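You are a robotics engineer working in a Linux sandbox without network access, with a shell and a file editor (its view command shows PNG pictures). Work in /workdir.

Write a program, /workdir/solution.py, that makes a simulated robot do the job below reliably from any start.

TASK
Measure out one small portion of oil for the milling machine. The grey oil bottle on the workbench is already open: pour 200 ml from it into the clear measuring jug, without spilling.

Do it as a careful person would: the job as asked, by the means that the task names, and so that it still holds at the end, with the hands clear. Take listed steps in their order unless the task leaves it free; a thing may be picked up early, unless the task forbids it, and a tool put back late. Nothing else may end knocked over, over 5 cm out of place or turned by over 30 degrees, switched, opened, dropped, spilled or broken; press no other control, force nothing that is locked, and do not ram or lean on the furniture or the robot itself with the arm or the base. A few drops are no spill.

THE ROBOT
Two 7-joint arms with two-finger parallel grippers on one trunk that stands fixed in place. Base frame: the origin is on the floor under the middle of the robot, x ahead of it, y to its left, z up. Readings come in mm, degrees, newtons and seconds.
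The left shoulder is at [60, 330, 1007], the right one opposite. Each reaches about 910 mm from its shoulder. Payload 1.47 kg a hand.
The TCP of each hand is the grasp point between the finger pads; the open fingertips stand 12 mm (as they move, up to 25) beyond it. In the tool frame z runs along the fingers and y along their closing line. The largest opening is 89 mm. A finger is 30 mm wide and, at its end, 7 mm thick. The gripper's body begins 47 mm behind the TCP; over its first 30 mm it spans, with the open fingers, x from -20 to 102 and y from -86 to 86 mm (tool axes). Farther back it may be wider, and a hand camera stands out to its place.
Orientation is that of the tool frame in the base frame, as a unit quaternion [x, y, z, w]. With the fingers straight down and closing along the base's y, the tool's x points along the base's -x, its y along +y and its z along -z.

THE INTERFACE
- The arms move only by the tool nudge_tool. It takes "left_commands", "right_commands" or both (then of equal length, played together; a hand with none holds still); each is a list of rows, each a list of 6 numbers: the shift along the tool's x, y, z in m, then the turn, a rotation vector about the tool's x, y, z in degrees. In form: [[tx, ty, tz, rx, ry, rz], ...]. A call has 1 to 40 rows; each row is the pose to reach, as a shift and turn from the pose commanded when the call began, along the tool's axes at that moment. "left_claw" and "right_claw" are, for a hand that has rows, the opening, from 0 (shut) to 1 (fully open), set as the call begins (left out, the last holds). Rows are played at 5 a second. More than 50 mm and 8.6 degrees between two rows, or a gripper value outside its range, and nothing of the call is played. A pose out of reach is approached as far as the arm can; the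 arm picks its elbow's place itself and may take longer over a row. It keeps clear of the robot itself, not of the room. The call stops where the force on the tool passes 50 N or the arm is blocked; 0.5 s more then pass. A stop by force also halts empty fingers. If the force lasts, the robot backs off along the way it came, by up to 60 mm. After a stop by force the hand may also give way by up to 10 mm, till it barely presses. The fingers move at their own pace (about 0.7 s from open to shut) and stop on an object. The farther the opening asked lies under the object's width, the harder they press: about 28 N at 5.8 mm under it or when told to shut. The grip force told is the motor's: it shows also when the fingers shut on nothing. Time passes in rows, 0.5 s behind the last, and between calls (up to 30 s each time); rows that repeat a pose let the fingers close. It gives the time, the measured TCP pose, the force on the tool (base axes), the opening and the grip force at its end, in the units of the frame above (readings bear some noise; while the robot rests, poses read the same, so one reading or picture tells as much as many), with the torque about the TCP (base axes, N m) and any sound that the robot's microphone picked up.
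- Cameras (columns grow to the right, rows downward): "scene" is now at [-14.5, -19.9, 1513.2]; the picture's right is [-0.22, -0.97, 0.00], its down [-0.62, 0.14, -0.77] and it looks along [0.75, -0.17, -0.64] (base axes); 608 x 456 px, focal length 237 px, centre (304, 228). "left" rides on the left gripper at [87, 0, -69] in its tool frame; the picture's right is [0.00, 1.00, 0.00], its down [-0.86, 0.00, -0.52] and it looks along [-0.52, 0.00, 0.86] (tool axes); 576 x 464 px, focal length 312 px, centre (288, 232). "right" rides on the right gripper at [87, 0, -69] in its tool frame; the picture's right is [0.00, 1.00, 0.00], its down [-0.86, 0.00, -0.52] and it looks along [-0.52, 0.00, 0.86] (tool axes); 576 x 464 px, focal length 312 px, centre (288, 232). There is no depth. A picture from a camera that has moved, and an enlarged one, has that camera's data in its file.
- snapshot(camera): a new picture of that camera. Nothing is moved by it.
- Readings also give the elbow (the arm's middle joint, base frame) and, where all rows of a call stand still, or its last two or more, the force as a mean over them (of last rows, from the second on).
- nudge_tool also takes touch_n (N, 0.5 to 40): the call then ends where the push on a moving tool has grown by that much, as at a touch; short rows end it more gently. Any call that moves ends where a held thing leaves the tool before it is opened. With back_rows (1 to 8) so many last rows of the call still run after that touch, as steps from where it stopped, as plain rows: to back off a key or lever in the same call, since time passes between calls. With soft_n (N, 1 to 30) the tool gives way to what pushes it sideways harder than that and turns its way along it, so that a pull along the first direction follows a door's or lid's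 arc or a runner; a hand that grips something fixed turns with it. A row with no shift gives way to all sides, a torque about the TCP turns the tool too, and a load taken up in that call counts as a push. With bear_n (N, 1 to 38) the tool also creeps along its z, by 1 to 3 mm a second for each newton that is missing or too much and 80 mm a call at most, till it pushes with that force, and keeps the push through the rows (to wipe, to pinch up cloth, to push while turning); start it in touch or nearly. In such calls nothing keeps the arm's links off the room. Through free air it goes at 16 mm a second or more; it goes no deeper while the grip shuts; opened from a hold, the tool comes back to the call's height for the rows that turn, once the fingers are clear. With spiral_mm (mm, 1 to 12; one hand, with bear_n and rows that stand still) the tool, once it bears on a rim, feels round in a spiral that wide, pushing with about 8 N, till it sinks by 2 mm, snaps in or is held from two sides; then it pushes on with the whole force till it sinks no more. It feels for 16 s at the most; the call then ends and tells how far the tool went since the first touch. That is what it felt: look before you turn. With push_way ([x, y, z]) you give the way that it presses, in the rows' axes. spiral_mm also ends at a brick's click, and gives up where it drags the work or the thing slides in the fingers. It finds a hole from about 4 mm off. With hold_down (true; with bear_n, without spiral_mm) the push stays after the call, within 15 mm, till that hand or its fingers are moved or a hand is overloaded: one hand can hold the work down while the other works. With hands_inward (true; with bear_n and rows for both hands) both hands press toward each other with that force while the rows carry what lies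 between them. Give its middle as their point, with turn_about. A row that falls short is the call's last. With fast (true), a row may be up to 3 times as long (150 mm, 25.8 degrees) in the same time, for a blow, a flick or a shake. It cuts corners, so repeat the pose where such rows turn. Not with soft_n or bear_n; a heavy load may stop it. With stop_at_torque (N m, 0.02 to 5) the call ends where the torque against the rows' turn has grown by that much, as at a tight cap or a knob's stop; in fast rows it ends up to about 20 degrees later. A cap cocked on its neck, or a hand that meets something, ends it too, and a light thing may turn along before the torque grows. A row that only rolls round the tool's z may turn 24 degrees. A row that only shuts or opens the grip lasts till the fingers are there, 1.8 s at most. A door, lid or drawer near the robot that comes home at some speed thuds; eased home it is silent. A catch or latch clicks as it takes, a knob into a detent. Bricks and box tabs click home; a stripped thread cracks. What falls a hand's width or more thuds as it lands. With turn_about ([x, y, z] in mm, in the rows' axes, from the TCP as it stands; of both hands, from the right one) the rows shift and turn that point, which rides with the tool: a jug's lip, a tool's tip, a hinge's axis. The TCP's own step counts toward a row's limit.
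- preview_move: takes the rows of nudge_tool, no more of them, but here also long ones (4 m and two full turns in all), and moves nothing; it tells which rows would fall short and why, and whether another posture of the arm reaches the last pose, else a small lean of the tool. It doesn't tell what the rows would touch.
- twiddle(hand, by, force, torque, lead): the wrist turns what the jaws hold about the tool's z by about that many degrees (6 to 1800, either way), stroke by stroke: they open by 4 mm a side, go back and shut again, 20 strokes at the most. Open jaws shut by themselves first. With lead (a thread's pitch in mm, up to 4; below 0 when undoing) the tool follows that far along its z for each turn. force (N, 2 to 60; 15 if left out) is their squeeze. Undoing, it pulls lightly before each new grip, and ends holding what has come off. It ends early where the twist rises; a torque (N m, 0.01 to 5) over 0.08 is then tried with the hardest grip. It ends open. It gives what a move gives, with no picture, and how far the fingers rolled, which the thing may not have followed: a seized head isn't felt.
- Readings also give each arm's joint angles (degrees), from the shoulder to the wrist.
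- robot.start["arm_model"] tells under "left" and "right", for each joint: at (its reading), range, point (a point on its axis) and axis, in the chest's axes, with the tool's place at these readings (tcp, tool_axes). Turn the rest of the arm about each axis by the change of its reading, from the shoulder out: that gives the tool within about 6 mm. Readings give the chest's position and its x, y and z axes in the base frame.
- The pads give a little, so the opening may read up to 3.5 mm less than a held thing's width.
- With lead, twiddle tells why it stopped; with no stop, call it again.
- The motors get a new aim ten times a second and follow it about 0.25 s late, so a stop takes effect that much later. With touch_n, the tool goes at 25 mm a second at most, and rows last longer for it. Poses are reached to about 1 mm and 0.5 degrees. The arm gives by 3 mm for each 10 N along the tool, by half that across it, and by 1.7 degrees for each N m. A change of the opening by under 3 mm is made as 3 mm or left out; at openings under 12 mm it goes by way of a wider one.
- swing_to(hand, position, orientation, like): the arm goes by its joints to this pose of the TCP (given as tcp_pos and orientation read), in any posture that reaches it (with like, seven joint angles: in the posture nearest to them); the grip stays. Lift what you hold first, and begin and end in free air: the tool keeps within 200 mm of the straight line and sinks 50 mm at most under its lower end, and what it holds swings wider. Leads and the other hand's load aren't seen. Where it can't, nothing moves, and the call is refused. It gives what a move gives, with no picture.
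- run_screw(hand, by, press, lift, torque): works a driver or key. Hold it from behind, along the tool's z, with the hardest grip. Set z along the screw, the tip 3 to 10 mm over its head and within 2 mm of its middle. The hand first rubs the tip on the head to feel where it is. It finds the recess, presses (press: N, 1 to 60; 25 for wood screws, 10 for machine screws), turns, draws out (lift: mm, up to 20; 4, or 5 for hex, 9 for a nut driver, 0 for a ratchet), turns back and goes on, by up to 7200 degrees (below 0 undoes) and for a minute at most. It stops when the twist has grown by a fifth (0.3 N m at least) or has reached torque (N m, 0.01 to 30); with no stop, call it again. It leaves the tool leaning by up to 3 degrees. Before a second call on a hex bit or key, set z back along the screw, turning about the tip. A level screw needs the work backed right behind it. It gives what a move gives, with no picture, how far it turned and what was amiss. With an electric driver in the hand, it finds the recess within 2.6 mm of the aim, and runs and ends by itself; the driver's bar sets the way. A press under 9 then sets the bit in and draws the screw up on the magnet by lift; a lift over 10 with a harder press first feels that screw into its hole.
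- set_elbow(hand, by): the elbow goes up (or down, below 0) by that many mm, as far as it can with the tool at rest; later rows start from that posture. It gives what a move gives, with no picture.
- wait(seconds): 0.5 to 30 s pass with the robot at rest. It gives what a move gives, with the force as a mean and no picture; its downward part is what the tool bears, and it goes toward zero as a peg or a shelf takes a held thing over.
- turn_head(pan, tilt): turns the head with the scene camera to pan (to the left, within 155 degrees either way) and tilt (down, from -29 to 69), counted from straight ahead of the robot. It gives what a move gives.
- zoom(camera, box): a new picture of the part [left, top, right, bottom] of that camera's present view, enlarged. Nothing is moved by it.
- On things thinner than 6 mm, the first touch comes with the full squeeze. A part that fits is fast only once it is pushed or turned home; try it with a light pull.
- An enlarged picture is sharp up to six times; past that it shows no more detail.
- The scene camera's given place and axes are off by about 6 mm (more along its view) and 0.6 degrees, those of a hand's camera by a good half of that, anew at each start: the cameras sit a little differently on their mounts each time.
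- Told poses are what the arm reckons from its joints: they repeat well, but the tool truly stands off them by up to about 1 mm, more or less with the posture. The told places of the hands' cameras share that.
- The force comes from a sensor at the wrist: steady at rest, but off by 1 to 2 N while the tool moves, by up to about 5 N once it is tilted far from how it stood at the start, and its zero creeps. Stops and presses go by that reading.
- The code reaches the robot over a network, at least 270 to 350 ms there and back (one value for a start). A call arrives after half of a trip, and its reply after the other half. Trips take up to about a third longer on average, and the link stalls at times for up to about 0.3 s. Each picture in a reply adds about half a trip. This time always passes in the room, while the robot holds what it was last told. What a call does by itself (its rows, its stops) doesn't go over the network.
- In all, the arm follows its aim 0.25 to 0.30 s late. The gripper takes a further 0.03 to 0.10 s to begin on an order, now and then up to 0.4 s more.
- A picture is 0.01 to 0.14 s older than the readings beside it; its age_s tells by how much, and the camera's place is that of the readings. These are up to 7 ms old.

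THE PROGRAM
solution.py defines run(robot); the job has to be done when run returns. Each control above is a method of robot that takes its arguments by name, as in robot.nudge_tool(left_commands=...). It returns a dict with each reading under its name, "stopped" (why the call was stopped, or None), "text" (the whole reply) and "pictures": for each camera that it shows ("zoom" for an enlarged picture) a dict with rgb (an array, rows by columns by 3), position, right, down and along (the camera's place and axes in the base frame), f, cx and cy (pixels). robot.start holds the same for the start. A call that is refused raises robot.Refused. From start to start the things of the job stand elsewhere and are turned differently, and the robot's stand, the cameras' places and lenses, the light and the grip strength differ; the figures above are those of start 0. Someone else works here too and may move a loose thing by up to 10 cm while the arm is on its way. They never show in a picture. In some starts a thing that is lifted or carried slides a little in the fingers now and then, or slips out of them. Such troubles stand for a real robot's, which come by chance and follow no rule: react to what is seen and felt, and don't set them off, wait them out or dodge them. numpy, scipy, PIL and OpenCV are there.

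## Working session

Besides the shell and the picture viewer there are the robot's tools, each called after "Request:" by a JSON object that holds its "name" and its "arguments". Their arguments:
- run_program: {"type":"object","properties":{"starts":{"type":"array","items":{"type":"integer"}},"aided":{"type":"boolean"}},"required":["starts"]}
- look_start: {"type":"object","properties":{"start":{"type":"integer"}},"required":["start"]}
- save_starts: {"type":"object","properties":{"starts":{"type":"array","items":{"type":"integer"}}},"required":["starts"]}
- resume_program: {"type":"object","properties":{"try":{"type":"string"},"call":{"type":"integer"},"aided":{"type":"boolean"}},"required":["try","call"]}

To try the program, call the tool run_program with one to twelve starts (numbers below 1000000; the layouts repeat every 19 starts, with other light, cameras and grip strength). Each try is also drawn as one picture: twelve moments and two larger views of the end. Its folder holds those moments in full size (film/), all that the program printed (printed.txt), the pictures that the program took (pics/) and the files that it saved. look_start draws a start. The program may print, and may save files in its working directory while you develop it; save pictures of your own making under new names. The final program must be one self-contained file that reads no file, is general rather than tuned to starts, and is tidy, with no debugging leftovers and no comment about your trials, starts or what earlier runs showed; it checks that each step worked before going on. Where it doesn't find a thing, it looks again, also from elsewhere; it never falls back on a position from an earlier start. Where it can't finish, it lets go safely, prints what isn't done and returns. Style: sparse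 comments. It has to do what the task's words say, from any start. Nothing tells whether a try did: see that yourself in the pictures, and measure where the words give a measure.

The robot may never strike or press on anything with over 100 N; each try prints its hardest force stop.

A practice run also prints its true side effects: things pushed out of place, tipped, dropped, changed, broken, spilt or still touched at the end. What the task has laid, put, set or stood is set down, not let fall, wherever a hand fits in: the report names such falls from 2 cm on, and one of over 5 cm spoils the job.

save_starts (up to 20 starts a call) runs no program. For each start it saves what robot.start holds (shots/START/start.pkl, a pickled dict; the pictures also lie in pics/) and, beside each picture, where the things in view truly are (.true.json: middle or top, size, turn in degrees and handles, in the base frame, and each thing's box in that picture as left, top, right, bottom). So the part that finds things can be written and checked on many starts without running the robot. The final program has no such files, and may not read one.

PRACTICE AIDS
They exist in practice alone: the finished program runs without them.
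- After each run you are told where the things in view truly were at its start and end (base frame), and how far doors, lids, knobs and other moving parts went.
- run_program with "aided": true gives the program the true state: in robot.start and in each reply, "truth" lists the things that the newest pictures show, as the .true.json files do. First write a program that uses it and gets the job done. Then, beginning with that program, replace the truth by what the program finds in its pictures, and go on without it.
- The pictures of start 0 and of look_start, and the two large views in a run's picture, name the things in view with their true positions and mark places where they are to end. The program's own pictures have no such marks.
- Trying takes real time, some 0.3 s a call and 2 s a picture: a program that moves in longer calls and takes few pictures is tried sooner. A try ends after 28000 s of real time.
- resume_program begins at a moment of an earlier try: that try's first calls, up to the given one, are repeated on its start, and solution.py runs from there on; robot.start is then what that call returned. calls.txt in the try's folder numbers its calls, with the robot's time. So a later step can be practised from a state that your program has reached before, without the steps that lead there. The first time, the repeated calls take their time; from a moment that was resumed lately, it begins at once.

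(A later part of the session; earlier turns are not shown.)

```bash
cd /workdir; cat > dev/base.py <<'E'
import numpy as np
import cv2
from scipy.spatial.transform import Rotation as Rot

UP = np.array([0.0, 0.0, 1.0])


def unit(v):
    v = np.asarray(v, float)
    return v / np.linalg.norm(v)


def rot(axis, deg):
    return Rot.from_rotvec(unit(axis) * np.radians(deg)).as_matrix()


def flat(deg):
    return np.array([np.cos(np.radians(deg)), np.sin(np.radians(deg)), 0.0])


def pose(R, p):
    T = np.eye(4)
    T[:3, :3], T[:3, 3] = R, p
    return T


def aim(heading, pitch):
    """Tool axes: fingers along the heading, pitched down, with the camera on top."""
    z = flat(heading) * np.cos(np.radians(pitch)) - UP * np.sin(np.radians(pitch))
    y = flat(heading - 90)
    return np.c_[np.cross(y, z), y, z]


def gap(A, B):
    turn = Rot.from_matrix(A[:3, :3].T @ B[:3, :3]).magnitude()
    return np.linalg.norm(A[:3, 3] - B[:3, 3]), np.degrees(turn)


def between(A, B, mm, deg):
    d, a = gap(A, B)
    n = max(1, int(np.ceil(max(d / mm, a / deg))))
    w = Rot.from_matrix(A[:3, :3].T @ B[:3, :3]).as_rotvec()
    return [pose(A[:3, :3] @ Rot.from_rotvec(w * k / n).as_matrix(),
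                 A[:3, 3] + (B[:3, 3] - A[:3, 3]) * k / n) for k in range(1, n + 1)]


class Chain:
    """Kinematics of one arm in the base frame."""

    def __init__(self, start, hand):
        m = start["arm_model"][hand]
        C = np.array(start["chest axes"], float).T
        c = np.array(start["chest position"], float)
        self.at = np.array(m["at"], float)
        self.lo, self.hi = np.array(m["range"], float).T
        self.point = np.array(m["point"], float) @ C.T + c
        self.axis = np.array([unit(C @ a) for a in np.array(m["axis"], float)])
        axes = Rot.from_matrix(C @ np.array(m["tool_axes"], float).T).as_matrix()
        self.tool = pose(axes, C @ np.array(m["tcp"], float) + c)
        self.K = np.array([np.cross(np.eye(3), a) for a in self.axis])
        self.K2 = self.K @ self.K

    def forward(self, q):
        """For joint rows q (n x 7): tool axes, TCP, joint points and joint axes."""
        d = np.radians(np.atleast_2d(q) - self.at)
        n = len(d)
        R, t = np.tile(np.eye(3), (n, 1, 1)), np.zeros((n, 3))
        P, A = np.zeros((n, 7, 3)), np.zeros((n, 7, 3))
        for i in range(7):
            P[:, i], A[:, i] = R @ self.point[i] + t, R @ self.axis[i]
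            s, c = np.sin(d[:, i])[:, None, None], np.cos(d[:, i])[:, None, None]
            R = R @ (np.eye(3) + s * self.K[i] + (1 - c) * self.K2[i])
            t = P[:, i] - R @ self.point[i]
        return R @ self.tool[:3, :3], R @ self.tool[:3, 3] + t, P, A

    def solve(self, T, q, steps=40):
        """Damped inverse kinematics from the seeds q; gives joints and the miss in mm."""
        q = np.array(np.atleast_2d(q), float)
        T = np.broadcast_to(T, (len(q), 4, 4))
        for k in range(steps + 1):
            R, p, P, A = self.forward(q)
            w = Rot.from_matrix(T[:, :3, :3] @ R.transpose(0, 2, 1)).as_rotvec()
            e = np.c_[T[:, :3, 3] - p, 200 * w]
            miss = np.linalg.norm(e, axis=1)
            if k == steps or miss.max() < 0.2:
                break
            J = np.concatenate([np.cross(A, p[:, None] - P), 200 * A], axis=2)
            H = J.transpose(0, 2, 1) @ J + 150 * np.eye(6)
            dq = np.degrees(J @ np.linalg.solve(H, e[..., None]))[..., 0]
            dq *= np.minimum(1, 25 / (np.abs(dq).max(axis=1, keepdims=True) + 1e-9))
            q = np.clip(q + dq, self.lo + 4, self.hi - 4)
        return q, miss
E
cat > dev/t1.py <<'E'
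import sys;sys.path.insert(0,'dev')
from base import *
import pickle
np.set_printoptions(precision=1,suppress=True,linewidth=150)
d=pickle.load(open('shots/0/start.pkl','rb'))
for h,T in [('left',pose(aim(-20,0),[560,160,1020])),('right',pose(aim(20,0),[450,-230,1150])),('right',pose(aim(60,0),[650,-130,980]))]:
    c=Chain(d,h)
    rng=np.random.default_rng(0)
    q,m=c.solve(T,c.at+rng.normal(0,40,(30,7)))
    R,p,P,A=c.forward(q)
    print(h,c.at)
    for i in np.where(m<1)[0][:12]: print(q[i],P[i,3],P[i,4])
E
python3 dev/t1.py
```

```text
left [  42.5  -16.9   -0.5   82.2   -0.1  114.7 -137.9]
[ 141.2  -36.4 -116.5  151.2   -0.6  -79.   -31.9] [ 239.6  414.1 1228.8] [314.3 206.6 955.5]
[ 139.8  -38.1 -114.7  151.2   -0.4  -79.   -34.1] [ 242.1  421.4 1223.7] [313.5 204.3 957. ]
[129.  -84.3 -89.2 150.9   2.6 -79.9 -85.4] [ 284.4  523.2 1036.5] [ 302.2  173.2 1013.9]
[ 20.9  18.8  -3.6 150.9  -2.5 -79.8   1.6] [ 195.9  281.3 1267.2] [328.8 246.4 944. ]
[ 44.6  21.3 -29.3 150.8  -2.9 -80.2  10.8] [ 184.2  243.3 1263.1] [332.9 257.7 945.3]
[ 69.9  32.6 -58.4 150.6  -3.5 -80.9  27.9] [ 164.2  175.  1238.7] [340.3 277.8 952.8]
[-106.4  -36.3  117.   150.5   -3.6  -81.2   32.5] [ 159.4  158.1 1228.7] [342.1 282.7 955.8]
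[ 132.6  -53.1 -103.3  151.2    0.7  -79.1  -51.2] [ 261.1  473.  1173.1] [307.8 188.7 972.4]
[ 15.   18.8   2.8 151.   -2.4 -79.7  -0.5] [ 198.6  290.1 1267.2] [327.9 243.8 944. ]
right [  66.5  -19.8  -25.6   88.6   -9.   109.1 -140.8]
[ 30.1 -38.9 -19.9 173.9  -7.6 -45.7  -7.1] [ -57.  -418.9 1265.7] [ 214.9 -305.7 1074.5]
[ 75.4 -56.3 -38.1 171.   34.  -54.2 -56.7] [  35.7 -552.  1203.8] [ 196.4 -254.8 1108.2]
[-39.6 -79.6  45.4 165.6 134.6  49.4 -90.2] [-133.  -122.  1095.9] [ 192.1 -243.  1150.2]
[ 75.9 -56.6 -38.3 170.9  34.3 -54.4 -57.2] [  37.5 -553.2 1202.6] [ 196.2 -254.4 1108.8]
[ 83.6 -61.4 -40.9 169.7  39.  -58.8 -65.7] [  67.7 -570.7 1182.1] [ 194.4 -249.4 1118.6]
[ 58.2 -48.  -31.7 173.1  19.7 -47.7 -37.3] [ -15.5 -504.3 1236.1] [ 202.3 -271.2 1089.5]
[  66.6  -84.   -54.9  161.9 -137.6   32.1   81.6] [ -14.7 -611.8 1067.6] [ 243.8 -385.2 1138.9]
[  -8.5  -56.9   22.5  159.8  142.4   24.9 -125.7] [-153.3 -277.8 1207.6] [ 196.9 -256.4 1194.3]
[  20.5  -51.5   -6.1  154.9  165.8   13.7 -171. ] [-122.2 -404.4 1230.1] [ 214.  -303.2 1225.1]
[ 58.8 -48.2 -31.9 173.   20.3 -47.9 -38. ] [ -14.  -506.2 1235.1] [ 202.1 -270.5 1090. ]
[  -4.7  -55.4   19.2  159.1  144.5   22.9 -130.6] [-150.7 -295.4 1214. ] [ 198.3 -260.1 1199.4]
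[ 57.7 -47.8 -31.5 173.1  19.3 -47.6 -36.8] [ -16.5 -503.  1236.7] [ 202.5 -271.7 1089.1]
right [  66.5  -19.8  -25.6   88.6   -9.   109.1 -140.8]
[ 115.4  -91.1  -90.1  126.3   16.8   -1.8 -107.8] [ 233.2 -572.3 1001.2] [ 463.9 -307.6 1003.1]
[ 115.5  -90.1  -89.4  125.7   24.2   -1.4 -113.9] [ 233.7 -572.  1007. ] [ 466.4 -309.  1010.7]
[  16.5   21.9  -17.   120.6  118.2   75.9 -143.5] [ 213.7 -300.7 1260. ] [ 487.4 -321.1 1041. ]
[  52.    34.5  -57.3  122.6  130.3   91.7 -134.5] [ 211.4 -208.3 1232.3] [ 479.7 -316.7 1033.3]
[ 117.7  -65.8  -96.5  118.1   81.7   18.4 -153.9] [ 231.9 -544.7 1121.2] [ 497.6 -327.  1048.2]
[  71.9   98.   -88.3  126.7 -171.   114.6  -86.3] [200.1 -70.9 964.8] [ 460.9 -305.8  975. ]
[ 115.6  -89.4  -89.   125.3   28.4   -1.1 -117.4] [ 234.1 -571.7 1010.6] [ 468.1 -310.  1014.9]
[ 115.5 -107.8  -94.1  120.   -66.     7.2  -41.3] [ 226.9 -558.5  913.7] [ 483.2 -318.7  922.8]
[  52.3   34.8  -57.7  122.6  130.5   91.9 -134.4] [ 211.4 -206.9 1231.6] [ 479.5 -316.6 1033.1]
[  42.    28.2  -45.5  121.8  125.3   85.7 -138.4] [ 212.2 -243.6 1247.6] [ 482.9 -318.5 1036.8]
[  66.4   58.   -76.6  125.1  149.4  107.2 -119.2] [ 208.9 -117.  1151.7] [ 469.1 -310.6 1017. ]
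[ 121.7  -49.9 -107.1  117.8   93.2   33.4 -154.9] [ 225.9 -502.9 1183.7] [ 498.7 -327.6 1048.8]
```

```bash
cd /workdir; cat > dev/x1.py <<'E'

class Hand:
    def __init__(self, robot, name):
        self.robot, self.name = robot, name
        self.chain = Chain(robot.start, name)
        self.take(robot.start)
        self.T = self.read.copy()
    def take(self, r):
        self.r = r
        n = self.name
        self.read = pose(Rot.from_quat(r[n + "_orientation"]).as_matrix(), r[n + "_tcp_pos"])
        self.q = np.array(r[n + "_joint angles"])
    def swing(self, T, like=None):
        kw = {} if like is None else dict(like=[float(x) for x in like])
        r = self.robot.swing_to(hand=self.name, position=T[:3, 3].tolist(), orientation=Rot.from_matrix(T[:3, :3]).as_quat().tolist(), **kw)
        self.take(r); self.T = T.copy()
        print('swing', self.name, r['time'], gap(T, self.read), self.q, r['stopped'])
        return r
    def rows(self, path, **kw):
        for i in range(0, len(path), 40):
            inv = np.linalg.inv(self.T)
            rows = []
            for P in path[i:i + 40]:
                D = inv @ P
                rows.append((D[:3, 3] / 1000).tolist() + np.degrees(Rot.from_matrix(D[:3, :3]).as_rotvec()).tolist())
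            r = self.robot.nudge_tool(**{self.name + "_commands": rows}, **kw)
            self.take(r); self.T = path[i:i + 40][-1].copy()
            print('rows', self.name, r['time'], gap(self.T, self.read), self.q, r['stopped'])
        return r
    def go(self, T, mm=40, deg=7, **kw):
        return self.rows(between(self.T, T, mm, deg), **kw)

def project(pic, P):
    d = np.asarray(P, float) - pic['position']
    z = d @ np.array(pic['along'])
    return np.stack([pic['cx'] + pic['f'] * (d @ np.array(pic['right'])) / z, pic['cy'] + pic['f'] * (d @ np.array(pic['down'])) / z], -1)

def zoom_at(robot, cam, pic, P, half):
    u, v = project(pic, P)
    h = pic['f'] * half / np.linalg.norm(np.array(P) - pic['position'])
    r = robot.zoom(camera=cam, box=[int(u - h * 1.3), int(v - h), int(u + h * 1.3), int(v + h)])
    z = r['pictures']['zoom']
    print({k: (v.shape if k == 'rgb' else v) for k, v in z.items()}, r['time'])
    return r

def run(robot):
    np.set_printoptions(precision=1, suppress=True, linewidth=150)
    print(robot.start['truth'])
    L, R = Hand(robot, 'left'), Hand(robot, 'right')
    r = R.swing(pose(aim(0, 30), [450, -420, 1230]), [20, -20, -10, 140, 0, -10, 0])
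    print(r['text'])
    r = L.swing(pose(aim(-30, 20), [450, 350, 1200]), [20, -20, -10, 140, 0, -10, 0])
    r = robot.turn_head(pan=0, tilt=35)
    print(r['text'], r['pictures'].keys())
    r = robot.snapshot(camera='scene')
    print(r['text'])
    pic = r['pictures']['scene']
    zoom_at(robot, 'scene', pic, [645, -163, 991], 150)
    zoom_at(robot, 'scene', pic, [798, 54, 954], 150)
    zoom_at(robot, 'scene', pic, [750, -50, 954], 350)
    r = L.go(pose(aim(-20, 0), [560, 150, 1020]))
    print(r['text'])
    zoom_at(robot, 'left', r['pictures']['left'], [798, 70, 954], 100)
    r = L.go(pose(aim(-20, -10), [580, 140, 970]))
    zoom_at(robot, 'left', r['pictures']['left'], [798, 70, 954], 100)
    r = R.go(pose(aim(70, 20), [580, -370, 1100]))
    zoom_at(robot, 'right', r['pictures']['right'], [645, -163, 991], 140)
    r = R.go(pose(aim(26, 20), [450, -260, 1100]))
    zoom_at(robot, 'right', r['pictures']['right'], [645, -163, 991], 140)
    r = R.go(pose(aim(26, 60), [600, -190, 1250]))
    zoom_at(robot, 'right', r['pictures']['right'], [645, -163, 1091], 100)
    for i in range(4):
        r = robot.wait(seconds=5)
        print(r['time'], r['right_wrist_force'], r['left_wrist_force'], r['right_moment'])
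    print(r['text'])
E
cat dev/base.py dev/x1.py > solution.py
```

```text
(no output)
```

Request:
{"name": "run_program", "arguments": {"starts": [0], "aided": true}}

```text
start 0: the program crashed; ended at 8 s after 5 calls; force stops 0; side effects: none; picture: runs/003_start0/film.png
truly, at the start (base frame, mm): way oil bottle middle [645.0, -163.0, 991.0], turned -64.0 degrees; measuring jug middle [798.0, 54.0, 954.0], turned -91.0 degrees
truly, at the end (base frame, mm): way oil bottle middle [645.0, -163.0, 991.0], turned -64.0 degrees; measuring jug middle [798.0, 54.0, 954.0], turned -91.0 degrees; job card middle [700.0, -350.0, 881.0], turned -90.0 degrees; deburring stone middle [710.0, -540.0, 892.0], turned 0.0 degrees
636)) [ -8.7 -51.1  -6.3 143.3  16.9  30.1 -25.5] None
time: 3.2
left_tcp_pos: [298.5, 116.8, 1269.2]
left_orientation: [-0.001, 1.0, 0.0, 0.0]
left_wrist_force: [0.2, 0.1, 0.0]
left_moment: [-0.01, 0.03, 0.01]
left_grip_width: 88.8
left_finger_force: 0.1
left_joint angles: [42.5, -16.9, -0.5, 82.2, -0.2, 114.7, -137.9]
left_elbow: [35.0, 354.1, 1302.9]
right_tcp_pos: [449.9, -419.6, 1229.9]
right_orientation: [0.866, 0.001, 0.499, 0.001]
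right_wrist_force: [0.4, -1.2, 0.0]
right_moment: [0.13, 0.01, 0.13]
right_grip_width: 88.8
right_finger_force: 0.0
right_joint angles: [-8.7, -51.1, -6.3, 143.3, 16.9, 30.1, -25.5]
right_elbow: [-134.1, -306.0, 1231.8]
chest position: [0.1, -0.1, 1006.8]
chest axes: [[1.0, 0.0, 0.0], [0.0, 1.0, -0.0001], [0.0, 0.0001, 1.0]]
head pan, tilt: [-12.9, 39.6]
swing left 5.3 (np.float64(146.01619773162156), np.float64(79.57691674344217)) [ 35.9 -39.5 -17.7 116.2   4.9  69.6 -89.6] stopped (left hand): the arm was blocked (forearm on something outside); the commanded pose is now the measured one
time: 6.8
left_tcp_pos: [419.1, 215.5, 1247.7]
left_orientation: [-0.559, 0.769, -0.306, 0.041]
left_wrist_force: [0.1, 0.1, 0.0]
left_moment: [0.02, 0.03, -0.02]
left_grip_width: 88.8
left_finger_force: 0.0
left_joint angles: [35.9, -39.5, -17.6, 116.4, 4.9, 69.5, -89.5]
left_elbow: [-50.2, 429.9, 1264.8]
right_tcp_pos: [450.0, -420.1, 1230.0]
right_orientation: [0.867, 0.001, 0.499, 0.0]
right_wrist_force: [0.6, -0.6, 0.3]
right_moment: [0.09, 0.08, 0.06]
right_grip_width: 88.8
right_finger_force: 0.0
right_joint angles: [-8.7, -51.1, -6.3, 143.3, 16.9, 30.1, -25.5]
right_elbow: [-134.1, -306.0, 1231.8]
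the left forearm leant on something, up to 6 N
chest position: [0.2, -0.5, 1006.8]
chest axes: [[1.0, 0.0, -0.0001], [0.0, 1.0, 0.0003], [0.0001, -0.0003, 1.0]]
head pan, tilt: [-0.2, 35.1]
stops so far: 1 dict_keys([])
taken
Traceback (most recent call last):
  File "solution.py", line 150, in run
    zoom_at(robot, 'scene', pic, [645, -163, 991], 150)
    ~~~~~~~^^^^^^^^^^^^^^^^^^^^^^^^^^^^^^^^^^^^^^^^^^^^
  File "solution.py", line 135, in zoom_at
    print({k: (v.shape if k == 'rgb' else v) for k, v in z.items()}, r['time'])
                                                                     ~^^^^^^^^
KeyError: 'time'
```

View /workdir/runs/003_start0/film.png

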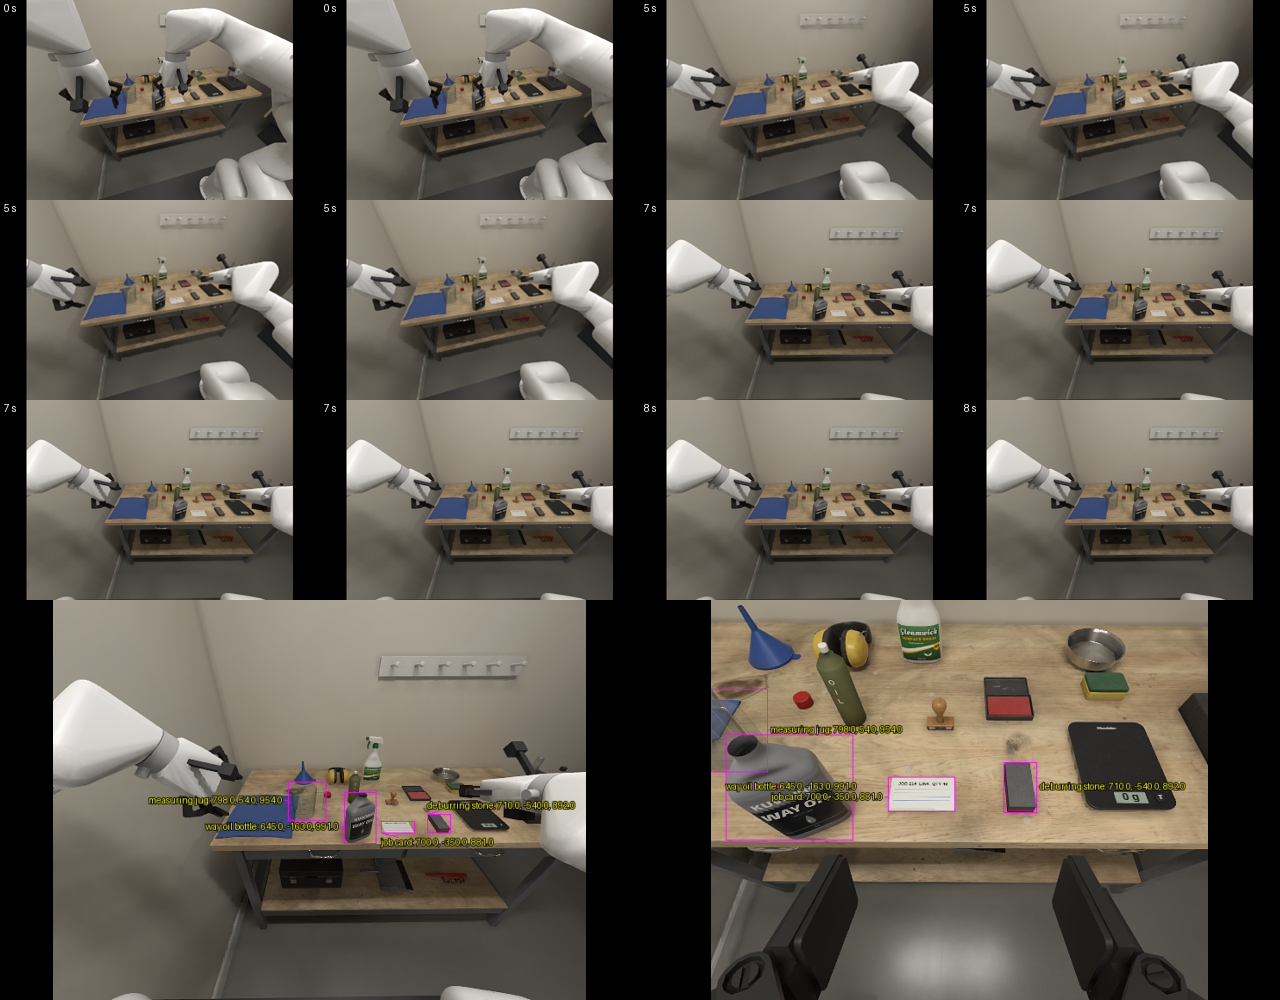

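```bash
cd /workdir; ls -R runs/003_start0; cat runs/003_start0/calls.txt; head -5 runs/003_start0/printed.txt
```

```text
runs/003_start0:
calls.txt
film
film.png
pics
printed.txt
solution.py

runs/003_start0/film:
00_0s.png
01_0s.png
02_5s.png
03_5s.png
04_5s.png
05_5s.png
06_7s.png
07_7s.png
08_7s.png
09_7s.png
10_8s.png
11_8s.png

runs/003_start0/pics:
000_left.json
000_left.png
000_right.json
000_right.png
000_scene.json
000_scene.png
005_scene.json
005_scene.png
006_zoom.json
006_zoom.png
1 3.2 s swing_to
2 5.3 s swing_to
3 6.8 s turn_head
4 7.2 s snapshot
5 7.7 s zoom
[{'name': 'way oil bottle', 'centre': [645.0, -163.0, 991.0], 'size': [117.0, 58.0, 223.0], 'yaw': -64.0, 'tilt': 0, 'foot_top_z': [880.0, 1103.0]}, {'name': 'measuring jug', 'centre': [798.0, 54.0, 954.0], 'size': [173.0, 120.0, 145.0], 'yaw': -91.0, 'tilt': 2, 'foot_top_z': [878.0, 1030.0], 'handles': [[798.0, -26.0, 958.0]]}]
swing right 3.2 (np.float64(0.424264068711891), np.float64(0.189371226996636)) [ -8.7 -51.1  -6.3 143.3  16.9  30.1 -25.5] None
time: 3.2
left_tcp_pos: [298.5, 116.8, 1269.2]
left_orientation: [-0.001, 1.0, 0.0, 0.0]
```

```bash
cd /workdir; cat > dev/u.py <<'E'
import json,numpy as np,cv2
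from PIL import Image
np.set_printoptions(precision=1,suppress=True,linewidth=160)
def load(p):
    p=p.replace('.png','')
    d=json.load(open(p+'.json'));d={k:(np.array(v,float) if isinstance(v,list) else v) for k,v in d.items()}
    d['rgb']=np.array(Image.open(p+'.png').convert('RGB'));return d
def ray(pic,u,v):
    return pic['along']+pic['right']*(u-pic['cx'])/pic['f']+pic['down']*(v-pic['cy'])/pic['f']
def onz(pic,u,v,z):
    r=ray(pic,u,v);return pic['position']+r*(z-pic['position'][2])/r[2]
def project(pic, P):
    d = np.asarray(P, float) - pic['position']
    z = d @ np.array(pic['along'])
    return np.stack([pic['cx'] + pic['f'] * (d @ np.array(pic['right'])) / z, pic['cy'] + pic['f'] * (d @ np.array(pic['down'])) / z], -1)
def montage(ims,out,cols=3,labels=None,scale=1):
    ims=[np.array(Image.open(i).convert('RGB')) if isinstance(i,str) else i for i in ims]
    ims=[np.dstack([i]*3) if i.ndim==2 else i for i in ims]
    if scale!=1: ims=[cv2.resize(i,None,fx=scale,fy=scale,interpolation=cv2.INTER_AREA if scale<1 else cv2.INTER_CUBIC) for i in ims]
    h=max(i.shape[0] for i in ims);w=max(i.shape[1] for i in ims)
    W=np.zeros((h*((len(ims)+cols-1)//cols),w*min(cols,len(ims)),3),np.uint8)
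    for k,i in enumerate(ims):
        i=np.ascontiguousarray(i).copy()
        if labels: cv2.putText(i,str(labels[k]),(4,16),0,0.55,(255,0,0),2)
        W[h*(k//cols):h*(k//cols)+i.shape[0],w*(k%cols):w*(k%cols)+i.shape[1]]=i
    Image.fromarray(W).save(out)
E
python3 -c "
import sys;sys.path.insert(0,'dev')
from u import *
p=load('shots/0/pics/000_left')
print('skirt',onz(p,405,20,0),onz(p,386,200,0),onz(p,393,200,0))
print('bench corner',onz(p,458,280,880),onz(p,100,275,880),onz(p,398,460,880))
p=load('runs/003_start0/pics/005_scene')
print(p['rgb'].shape)
z=load('runs/003_start0/pics/006_zoom');print(z['rgb'].shape,{k:v for k,v in z.items() if k!='rgb'})
montage([p['rgb'],z['rgb']],'pics/a.png',scale=1.5)
"
```

```text
skirt [139.4 532.5   0. ] [842.9 580.2   0. ] [842.9 613.2   0. ]
bench corner [593.9 438.2 880. ] [ 582.4 -234.4  880. ] [1305.8  455.6  880. ]
(456, 608, 3)
(456, 608, 3) {'position': array([  -9.1,   -0.6, 1520.3]), 'right': array([-0., -1., -0.]), 'down': array([-0.6,  0. , -0.8]), 'along': array([ 0.8, -0. , -0.6]), 'f': 1304.5, 'cx': 56.8, 'cy': 142.8, 'age_s': 0.027}
```

View /workdir/pics/a.png

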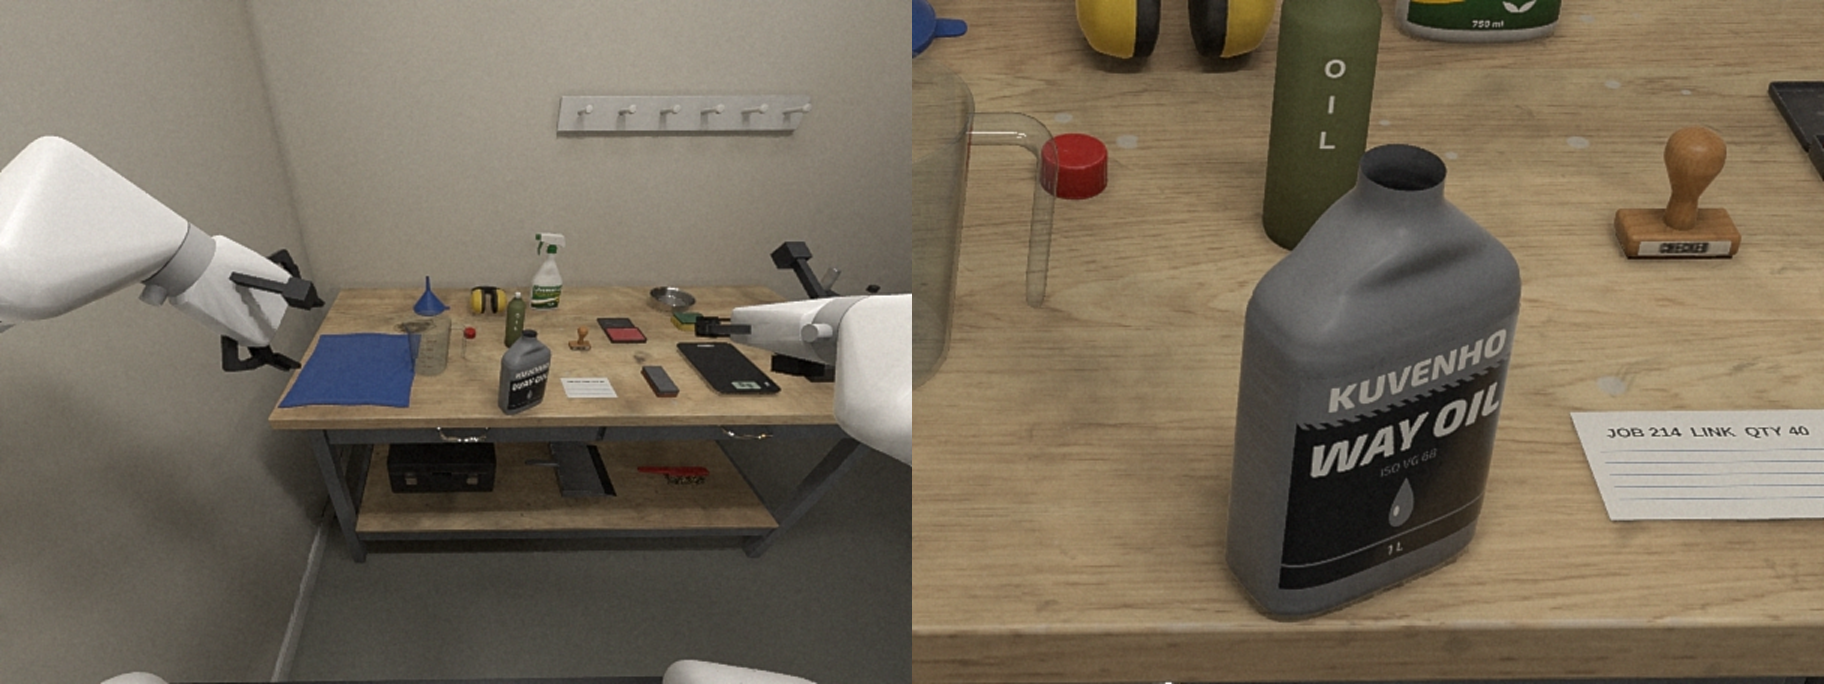

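```bash
cd /workdir; python3 -c "
import sys;sys.path.insert(0,'dev')
from u import *
a=load('shots/0/pics/000_left');b=load('shots/0/pics/000_right')
def grid(p):
    im=cv2.resize(p['rgb'],None,fx=1.6,fy=1.6,interpolation=cv2.INTER_CUBIC)
    for y in [450,500,550,600,650]:
        q=project(p,[[100,y,0],[900,y,0]])*1.6
        cv2.line(im,tuple(q[0].astype(int)),tuple(q[1].astype(int)),(255,0,0),1)
    for l in ([[600,-900,880],[600,450,880]],[[600,450,880],[1300,450,880]]):
        q=project(p,l)*1.6
        cv2.line(im,tuple(q[0].astype(int)),tuple(q[1].astype(int)),(0,255,0),1)
    return im
montage([grid(a),grid(b)],'pics/a.png')
"
```

```text
(no output)
```

View /workdir/pics/a.png

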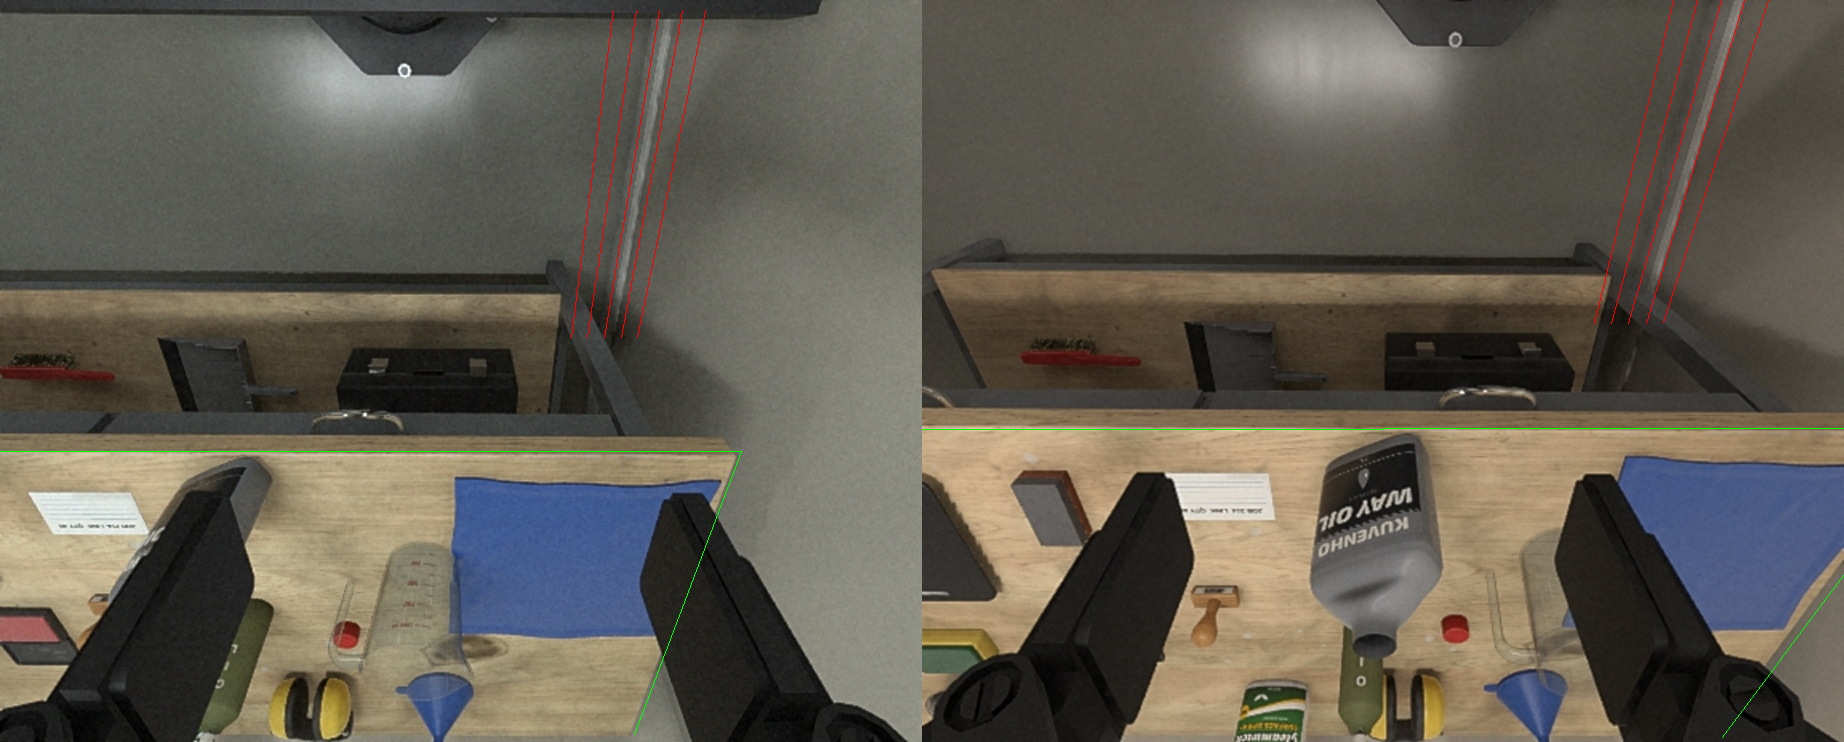

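```bash
cd /workdir; cat > dev/t2.py <<'E'
import sys;sys.path.insert(0,'dev')
from base import *
from u import *
import pickle
ims=[]
def draw(p,c,q):
    im=p['im']
    R,t,P,A=c.forward(q);R=R[0];t=t[0];P=P[0];A=A[0]
    def ln(a,b,col):
        a=np.array(a);b=np.array(b)
        pts=a+(b-a)*np.linspace(0,1,20)[:,None]
        pts=pts[(pts-p['position'])@p['along']>30]
        for x in project(p,pts)*1.5: cv2.circle(im,tuple(np.clip(x,-5000,5000).astype(int).tolist()),1,col,-1)
    def sp(a,r):
        z=(a-p['position'])@p['along']
        if z>r:
            rng=np.random.default_rng(0);v=rng.normal(size=(600,3));v/=np.linalg.norm(v,axis=1)[:,None]
            h=cv2.convexHull(np.clip(project(p,a+r*v)*1.5,-5000,5000).astype(np.int32));cv2.polylines(im,[h],True,(0,255,0))
    ln(P[1],P[3],(255,0,0));ln(P[3],P[4],(255,0,0));ln(P[4],P[6],(255,0,0));ln(P[6],t,(255,0,0))
    ln(P[3],P[3]+120*A[3],(0,0,255));ln(P[5],P[5]+100*A[5],(0,0,255))
    for k in (3,5,1): sp(P[k],55)
    sp(P[6],42);sp(t+R@[0,0,-247],42);sp(t+R@[0,0,-95],45);sp(t+R@[87,0,-69],22);sp(t+R@[0,65,-50],22);sp(t+R@[0,-65,-50],22)
for s in [0,4,13,17]:
    d=pickle.load(open(f'shots/{s}/start.pkl','rb'))
    p=load(f'shots/{s}/pics/000_scene');p['im']=cv2.resize(p['rgb'],None,fx=1.5,fy=1.5)
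    for h in ['left','right']:
        c=Chain(d,h);draw(p,c,c.at)
    ims.append(p['im'])
montage(ims,'pics/a.png',2)
E
python3 dev/t2.py
```

```text
(no output)
```

View /workdir/pics/a.png

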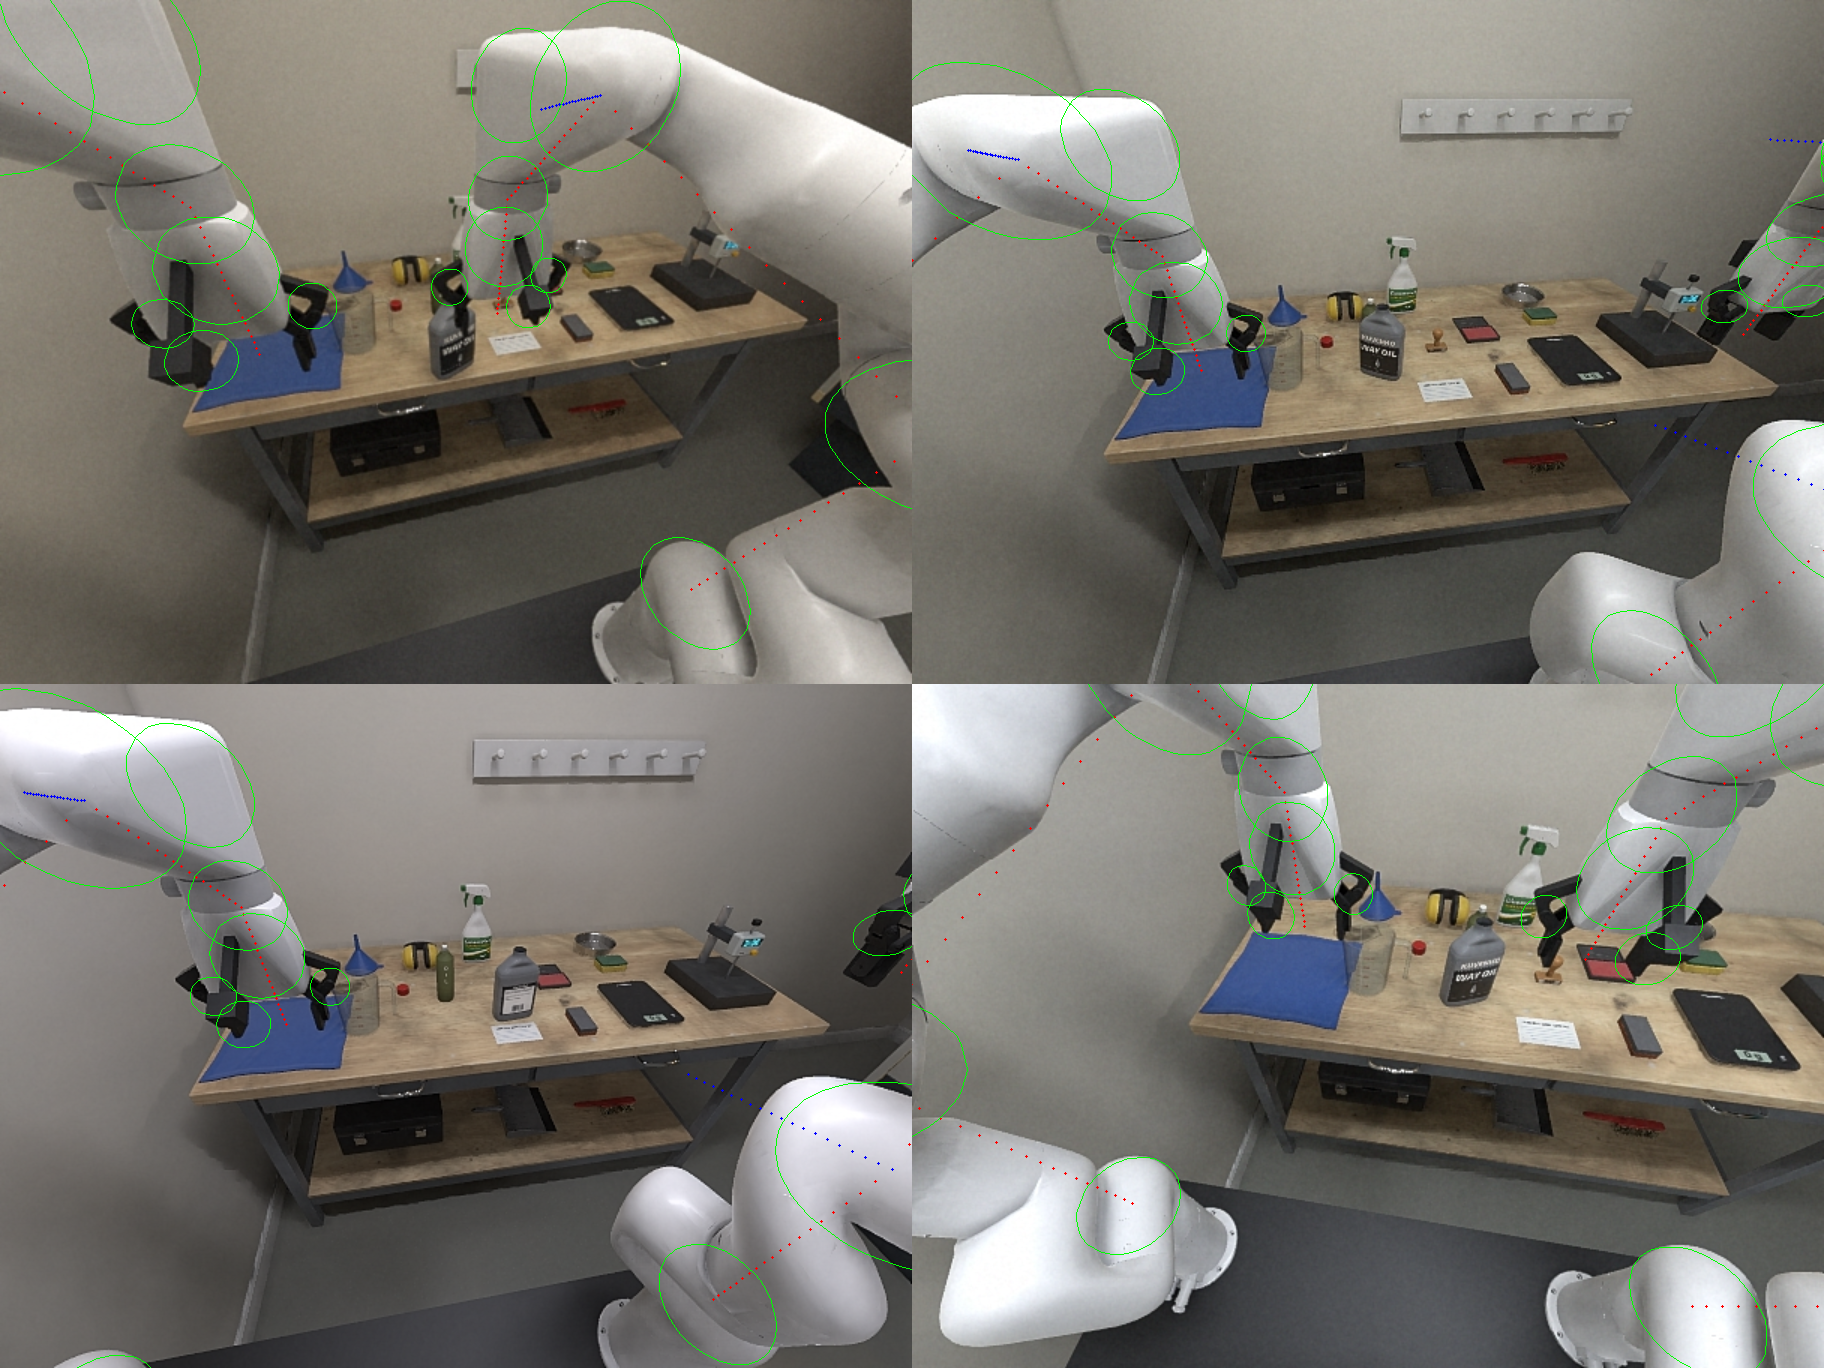

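```bash
cd /workdir; cat >> dev/base.py <<'E'

    def balls(self, q):
        """Spheres that cover the arm: centres (n x k x 3) and radii."""
        R, p, P, A = self.forward(q)
        elbow, wrist, side, wside = P[:, 3], P[:, 5], A[:, 3], A[:, 5]
        fore = A[:, 4] * np.sign(np.sum(A[:, 4] * (wrist - elbow), axis=1))[:, None]
        arm = [(elbow - 10 * side, 55), (elbow + 68 * side, 55), (P[:, 2] * .6 + P[:, 1] * .4 + 30 * A[:, 1], 70),
               (wrist - 260 * fore + 45 * side, 58), (wrist - 180 * fore, 50),
               (wrist - 95 * fore + 35 * wside, 50), (wrist + 55 * wside, 48), (wrist, 48)]
        C = np.concatenate([np.stack([c for c, _ in arm], 1), p[:, None] + HAND[:, :3] @ R.transpose(0, 2, 1)], 1)
        return C, np.r_[[r for _, r in arm], HAND[:, 3]]


HAND = np.array([[0, 0, -250, 48], [0, 0, -200, 44], [0, 0, -150, 50], [0, 20, -100, 42], [0, -20, -100, 42],
                 [45, 0, -100, 22], [87, 0, -69, 25], [0, 62, -55, 26], [0, -62, -55, 26],
                 [0, 55, -22, 20], [0, -55, -22, 20], [0, 46, 2, 17], [0, -46, 2, 17]], float)
E
cat > dev/xh.py <<'E'

class Hand:
    def __init__(self, robot, name):
        self.robot, self.name = robot, name
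        self.chain = Chain(robot.start, name)
        self.take(robot.start)
        self.T = self.read.copy()
        self.wall, self.front = 550, 450
    def take(self, r):
        self.r = r
        n = self.name
        self.read = pose(Rot.from_quat(r[n + "_orientation"]).as_matrix(), r[n + "_tcp_pos"])
        self.q = np.array(r[n + "_joint angles"])
    def clear(self, q):
        C, r = self.chain.balls(q)
        b = np.hypot(np.maximum(self.front - C[..., 0], 0), np.maximum(C[..., 2] - 880, 0)) - r
        return np.minimum(self.wall - C[..., 1] - r, b).min(axis=1)
    def posture(self, T):
        rng = np.random.default_rng(0)
        q, m = self.chain.solve(T, self.q + rng.normal(0, 40, (150, 7)))
        q = q[m < 1]
        s = np.linspace(0, 1, 12)[:, None, None]
        c = self.clear((self.q + s * (q - self.q)).reshape(-1, 7)).reshape(12, -1)[1:].min(0)
        lim = np.minimum(q - self.chain.lo, self.chain.hi - q).min(1)
        cost = -3 * np.minimum(c, 70) - 3 * np.minimum(lim, 30) + 0.3 * np.abs(q - self.q).sum(1) + 0.3*np.abs(q[:, [0, 2, 4]]).sum(1)
        k = cost.argmin()
        print('posture', q[k], c[k], lim[k])
        return q[k]
    def swing(self, T, like=None):
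        like = self.posture(T) if like is None else like
        kw = dict(like=[float(x) for x in like])
        r = self.robot.swing_to(hand=self.name, position=T[:3, 3].tolist(), orientation=Rot.from_matrix(T[:3, :3]).as_quat().tolist(), **kw)
        self.take(r); self.T = T.copy()
        print('swing', self.name, r['time'], np.array(gap(T, self.read)), self.q, r['stopped'])
        return r
    def torows(self, path):
        inv = np.linalg.inv(self.T)
        rows = []
        for P in path:
            D = inv @ P
            rows.append((D[:3, 3] / 1000).tolist() + np.degrees(Rot.from_matrix(D[:3, :3]).as_rotvec()).tolist())
        return rows
    def rows(self, path, claw=None, **kw):
        if claw is not None: kw[self.name + '_claw'] = claw
        for i in range(0, len(path), 40):
            r = self.robot.nudge_tool(**{self.name + "_commands": self.torows(path[i:i + 40])}, **kw)
            self.take(r); self.T = path[i:i + 40][-1].copy()
            n = self.name
            print('rows', n, r['time'], np.array(gap(self.T, self.read)), self.q, r['stopped'], self.clear(self.q), r[n + '_wrist_force'], r[n + '_moment'], r[n + '_grip_width'], r[n + '_finger_force'], list(r['pictures']))
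            if r['stopped']: self.T = self.read.copy()
        return r
    def go(self, T, mm=40, deg=7, **kw):
        return self.rows(between(self.T, T, mm, deg), **kw)

def project(pic, P):
    d = np.asarray(P, float) - pic['position']
    z = d @ np.array(pic['along'])
    return np.stack([pic['cx'] + pic['f'] * (d @ np.array(pic['right'])) / z, pic['cy'] + pic['f'] * (d @ np.array(pic['down'])) / z], -1)

def zoom_at(robot, cam, pic, P, half):
    u, v = project(pic, P)
    h = pic['f'] * half / ((np.array(P) - pic['position']) @ np.array(pic['along']))
    H, W = pic['rgb'].shape[:2]
    r = robot.zoom(camera=cam, box=[int(max(0, u - h * W / H)), int(max(0, v - h)), int(min(W, u + h * W / H)), int(min(H, v + h))])
    return r
def shift(T, d):
    return pose(T[:3, :3], T[:3, 3] + d)
E
cat > dev/x2.py <<'E'

def run(robot):
    np.set_printoptions(precision=1, suppress=True, linewidth=190)
    th = {t['name']: t for t in robot.start['truth']}
    b = np.array(th['way oil bottle']['centre']); b[2] = 880; yaw = th['way oil bottle']['yaw']
    j = np.array(th['measuring jug']['centre']) + [0, 24, 0]; j[2] = 880
    L, R = Hand(robot, 'left'), Hand(robot, 'right')
    for h in (L, R): h.wall, h.front = j[1] + 470, j[0] - 200
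    R.swing(pose(aim(20, 30), [450, -400, 1200]))
    G = pose(aim(yaw, 15), b + [0, 0, 115] - 24 * flat(yaw))
    pre = shift(G, -110 * flat(yaw))
    L.swing(shift(pre, [0, 0, 150]))
    r = robot.snapshot(camera='scene'); sc = r['pictures']['scene']
    zoom_at(robot, 'scene', sc, j + [0, 0, 75], 120)
    zoom_at(robot, 'scene', sc, b + [0, 0, 110], 140)
    print(robot.preview_move(left_commands=L.torows([pre, G])))
    r = L.go(pre)
    print(r['text'])
    L.go(G, 15)
    L.rows([G] * 6, claw=0)
    r = robot.wait(seconds=2); print(r['text'])
    L.go(shift(G, [0, 0, 30]), 8)
    r = robot.wait(seconds=2); print(r['text'], r.get('truth'))
    B = np.linalg.inv(G) @ pose(rot(UP, yaw), b)
    def tool(head, tilt, lip):
        Rb = rot(UP, head) @ rot([1, 0, 0], tilt)
        return pose(Rb, lip - Rb @ [0, -16, 223]) @ np.linalg.inv(B)
    L.go(shift(G, [0, 0, 180]), 25)
    L.go(tool(-25, 0, j + [0, 130, 400]), 25, 4)
    L.go(tool(-25, 0, j + [0, 130, 260]), 25, 4)
    R.swing(pose(aim(50, 10), j + [-170, -200, 200]))
    r = R.go(pose(aim(50, 10), j + [-150, -180, 110]))
    rp = r['pictures']['right']
    zoom_at(robot, 'right', rp, j + [0, 0, 75], 110)
    zoom_at(robot, 'scene', sc, j + [0, 60, 150], 200)
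    L.rows([tool(-25, t, j + [0, 130 - 110 * t / 45, 260 - 40 * t / 45]) for t in np.linspace(0, 45, 19)[1:]])
    for t in range(48, 92, 3):
        r = L.rows([tool(-25, x, j + [0, 20, 220 - (x - 45) * 0.8]) for x in (t - 2, t - 1, t)])
        print('tilt', t, r.get('truth'))
        r = robot.wait(seconds=1); print(r['left_wrist_force'], r['left_moment'], [l for l in r['text'].split('\n') if not l.startswith(('left_', 'right_', 'chest', 'head'))])
        robot.snapshot(camera='right')
        zoom_at(robot, 'right', rp, j + [0, 0, 75], 110)
    zoom_at(robot, 'scene', sc, j + [0, 60, 150], 200)
    L.rows([tool(-25, x, j + [0, 20, 220 - (x - 45) * 0.8]) for x in np.linspace(90, 45, 10)])
    r = robot.wait(seconds=3)
    zoom_at(robot, 'right', rp, j + [0, 0, 75], 110)
    zoom_at(robot, 'scene', sc, j + [0, 0, 75], 120)
E
cat dev/base.py dev/xh.py dev/x2.py > solution.py
```

```text
(no output)
```

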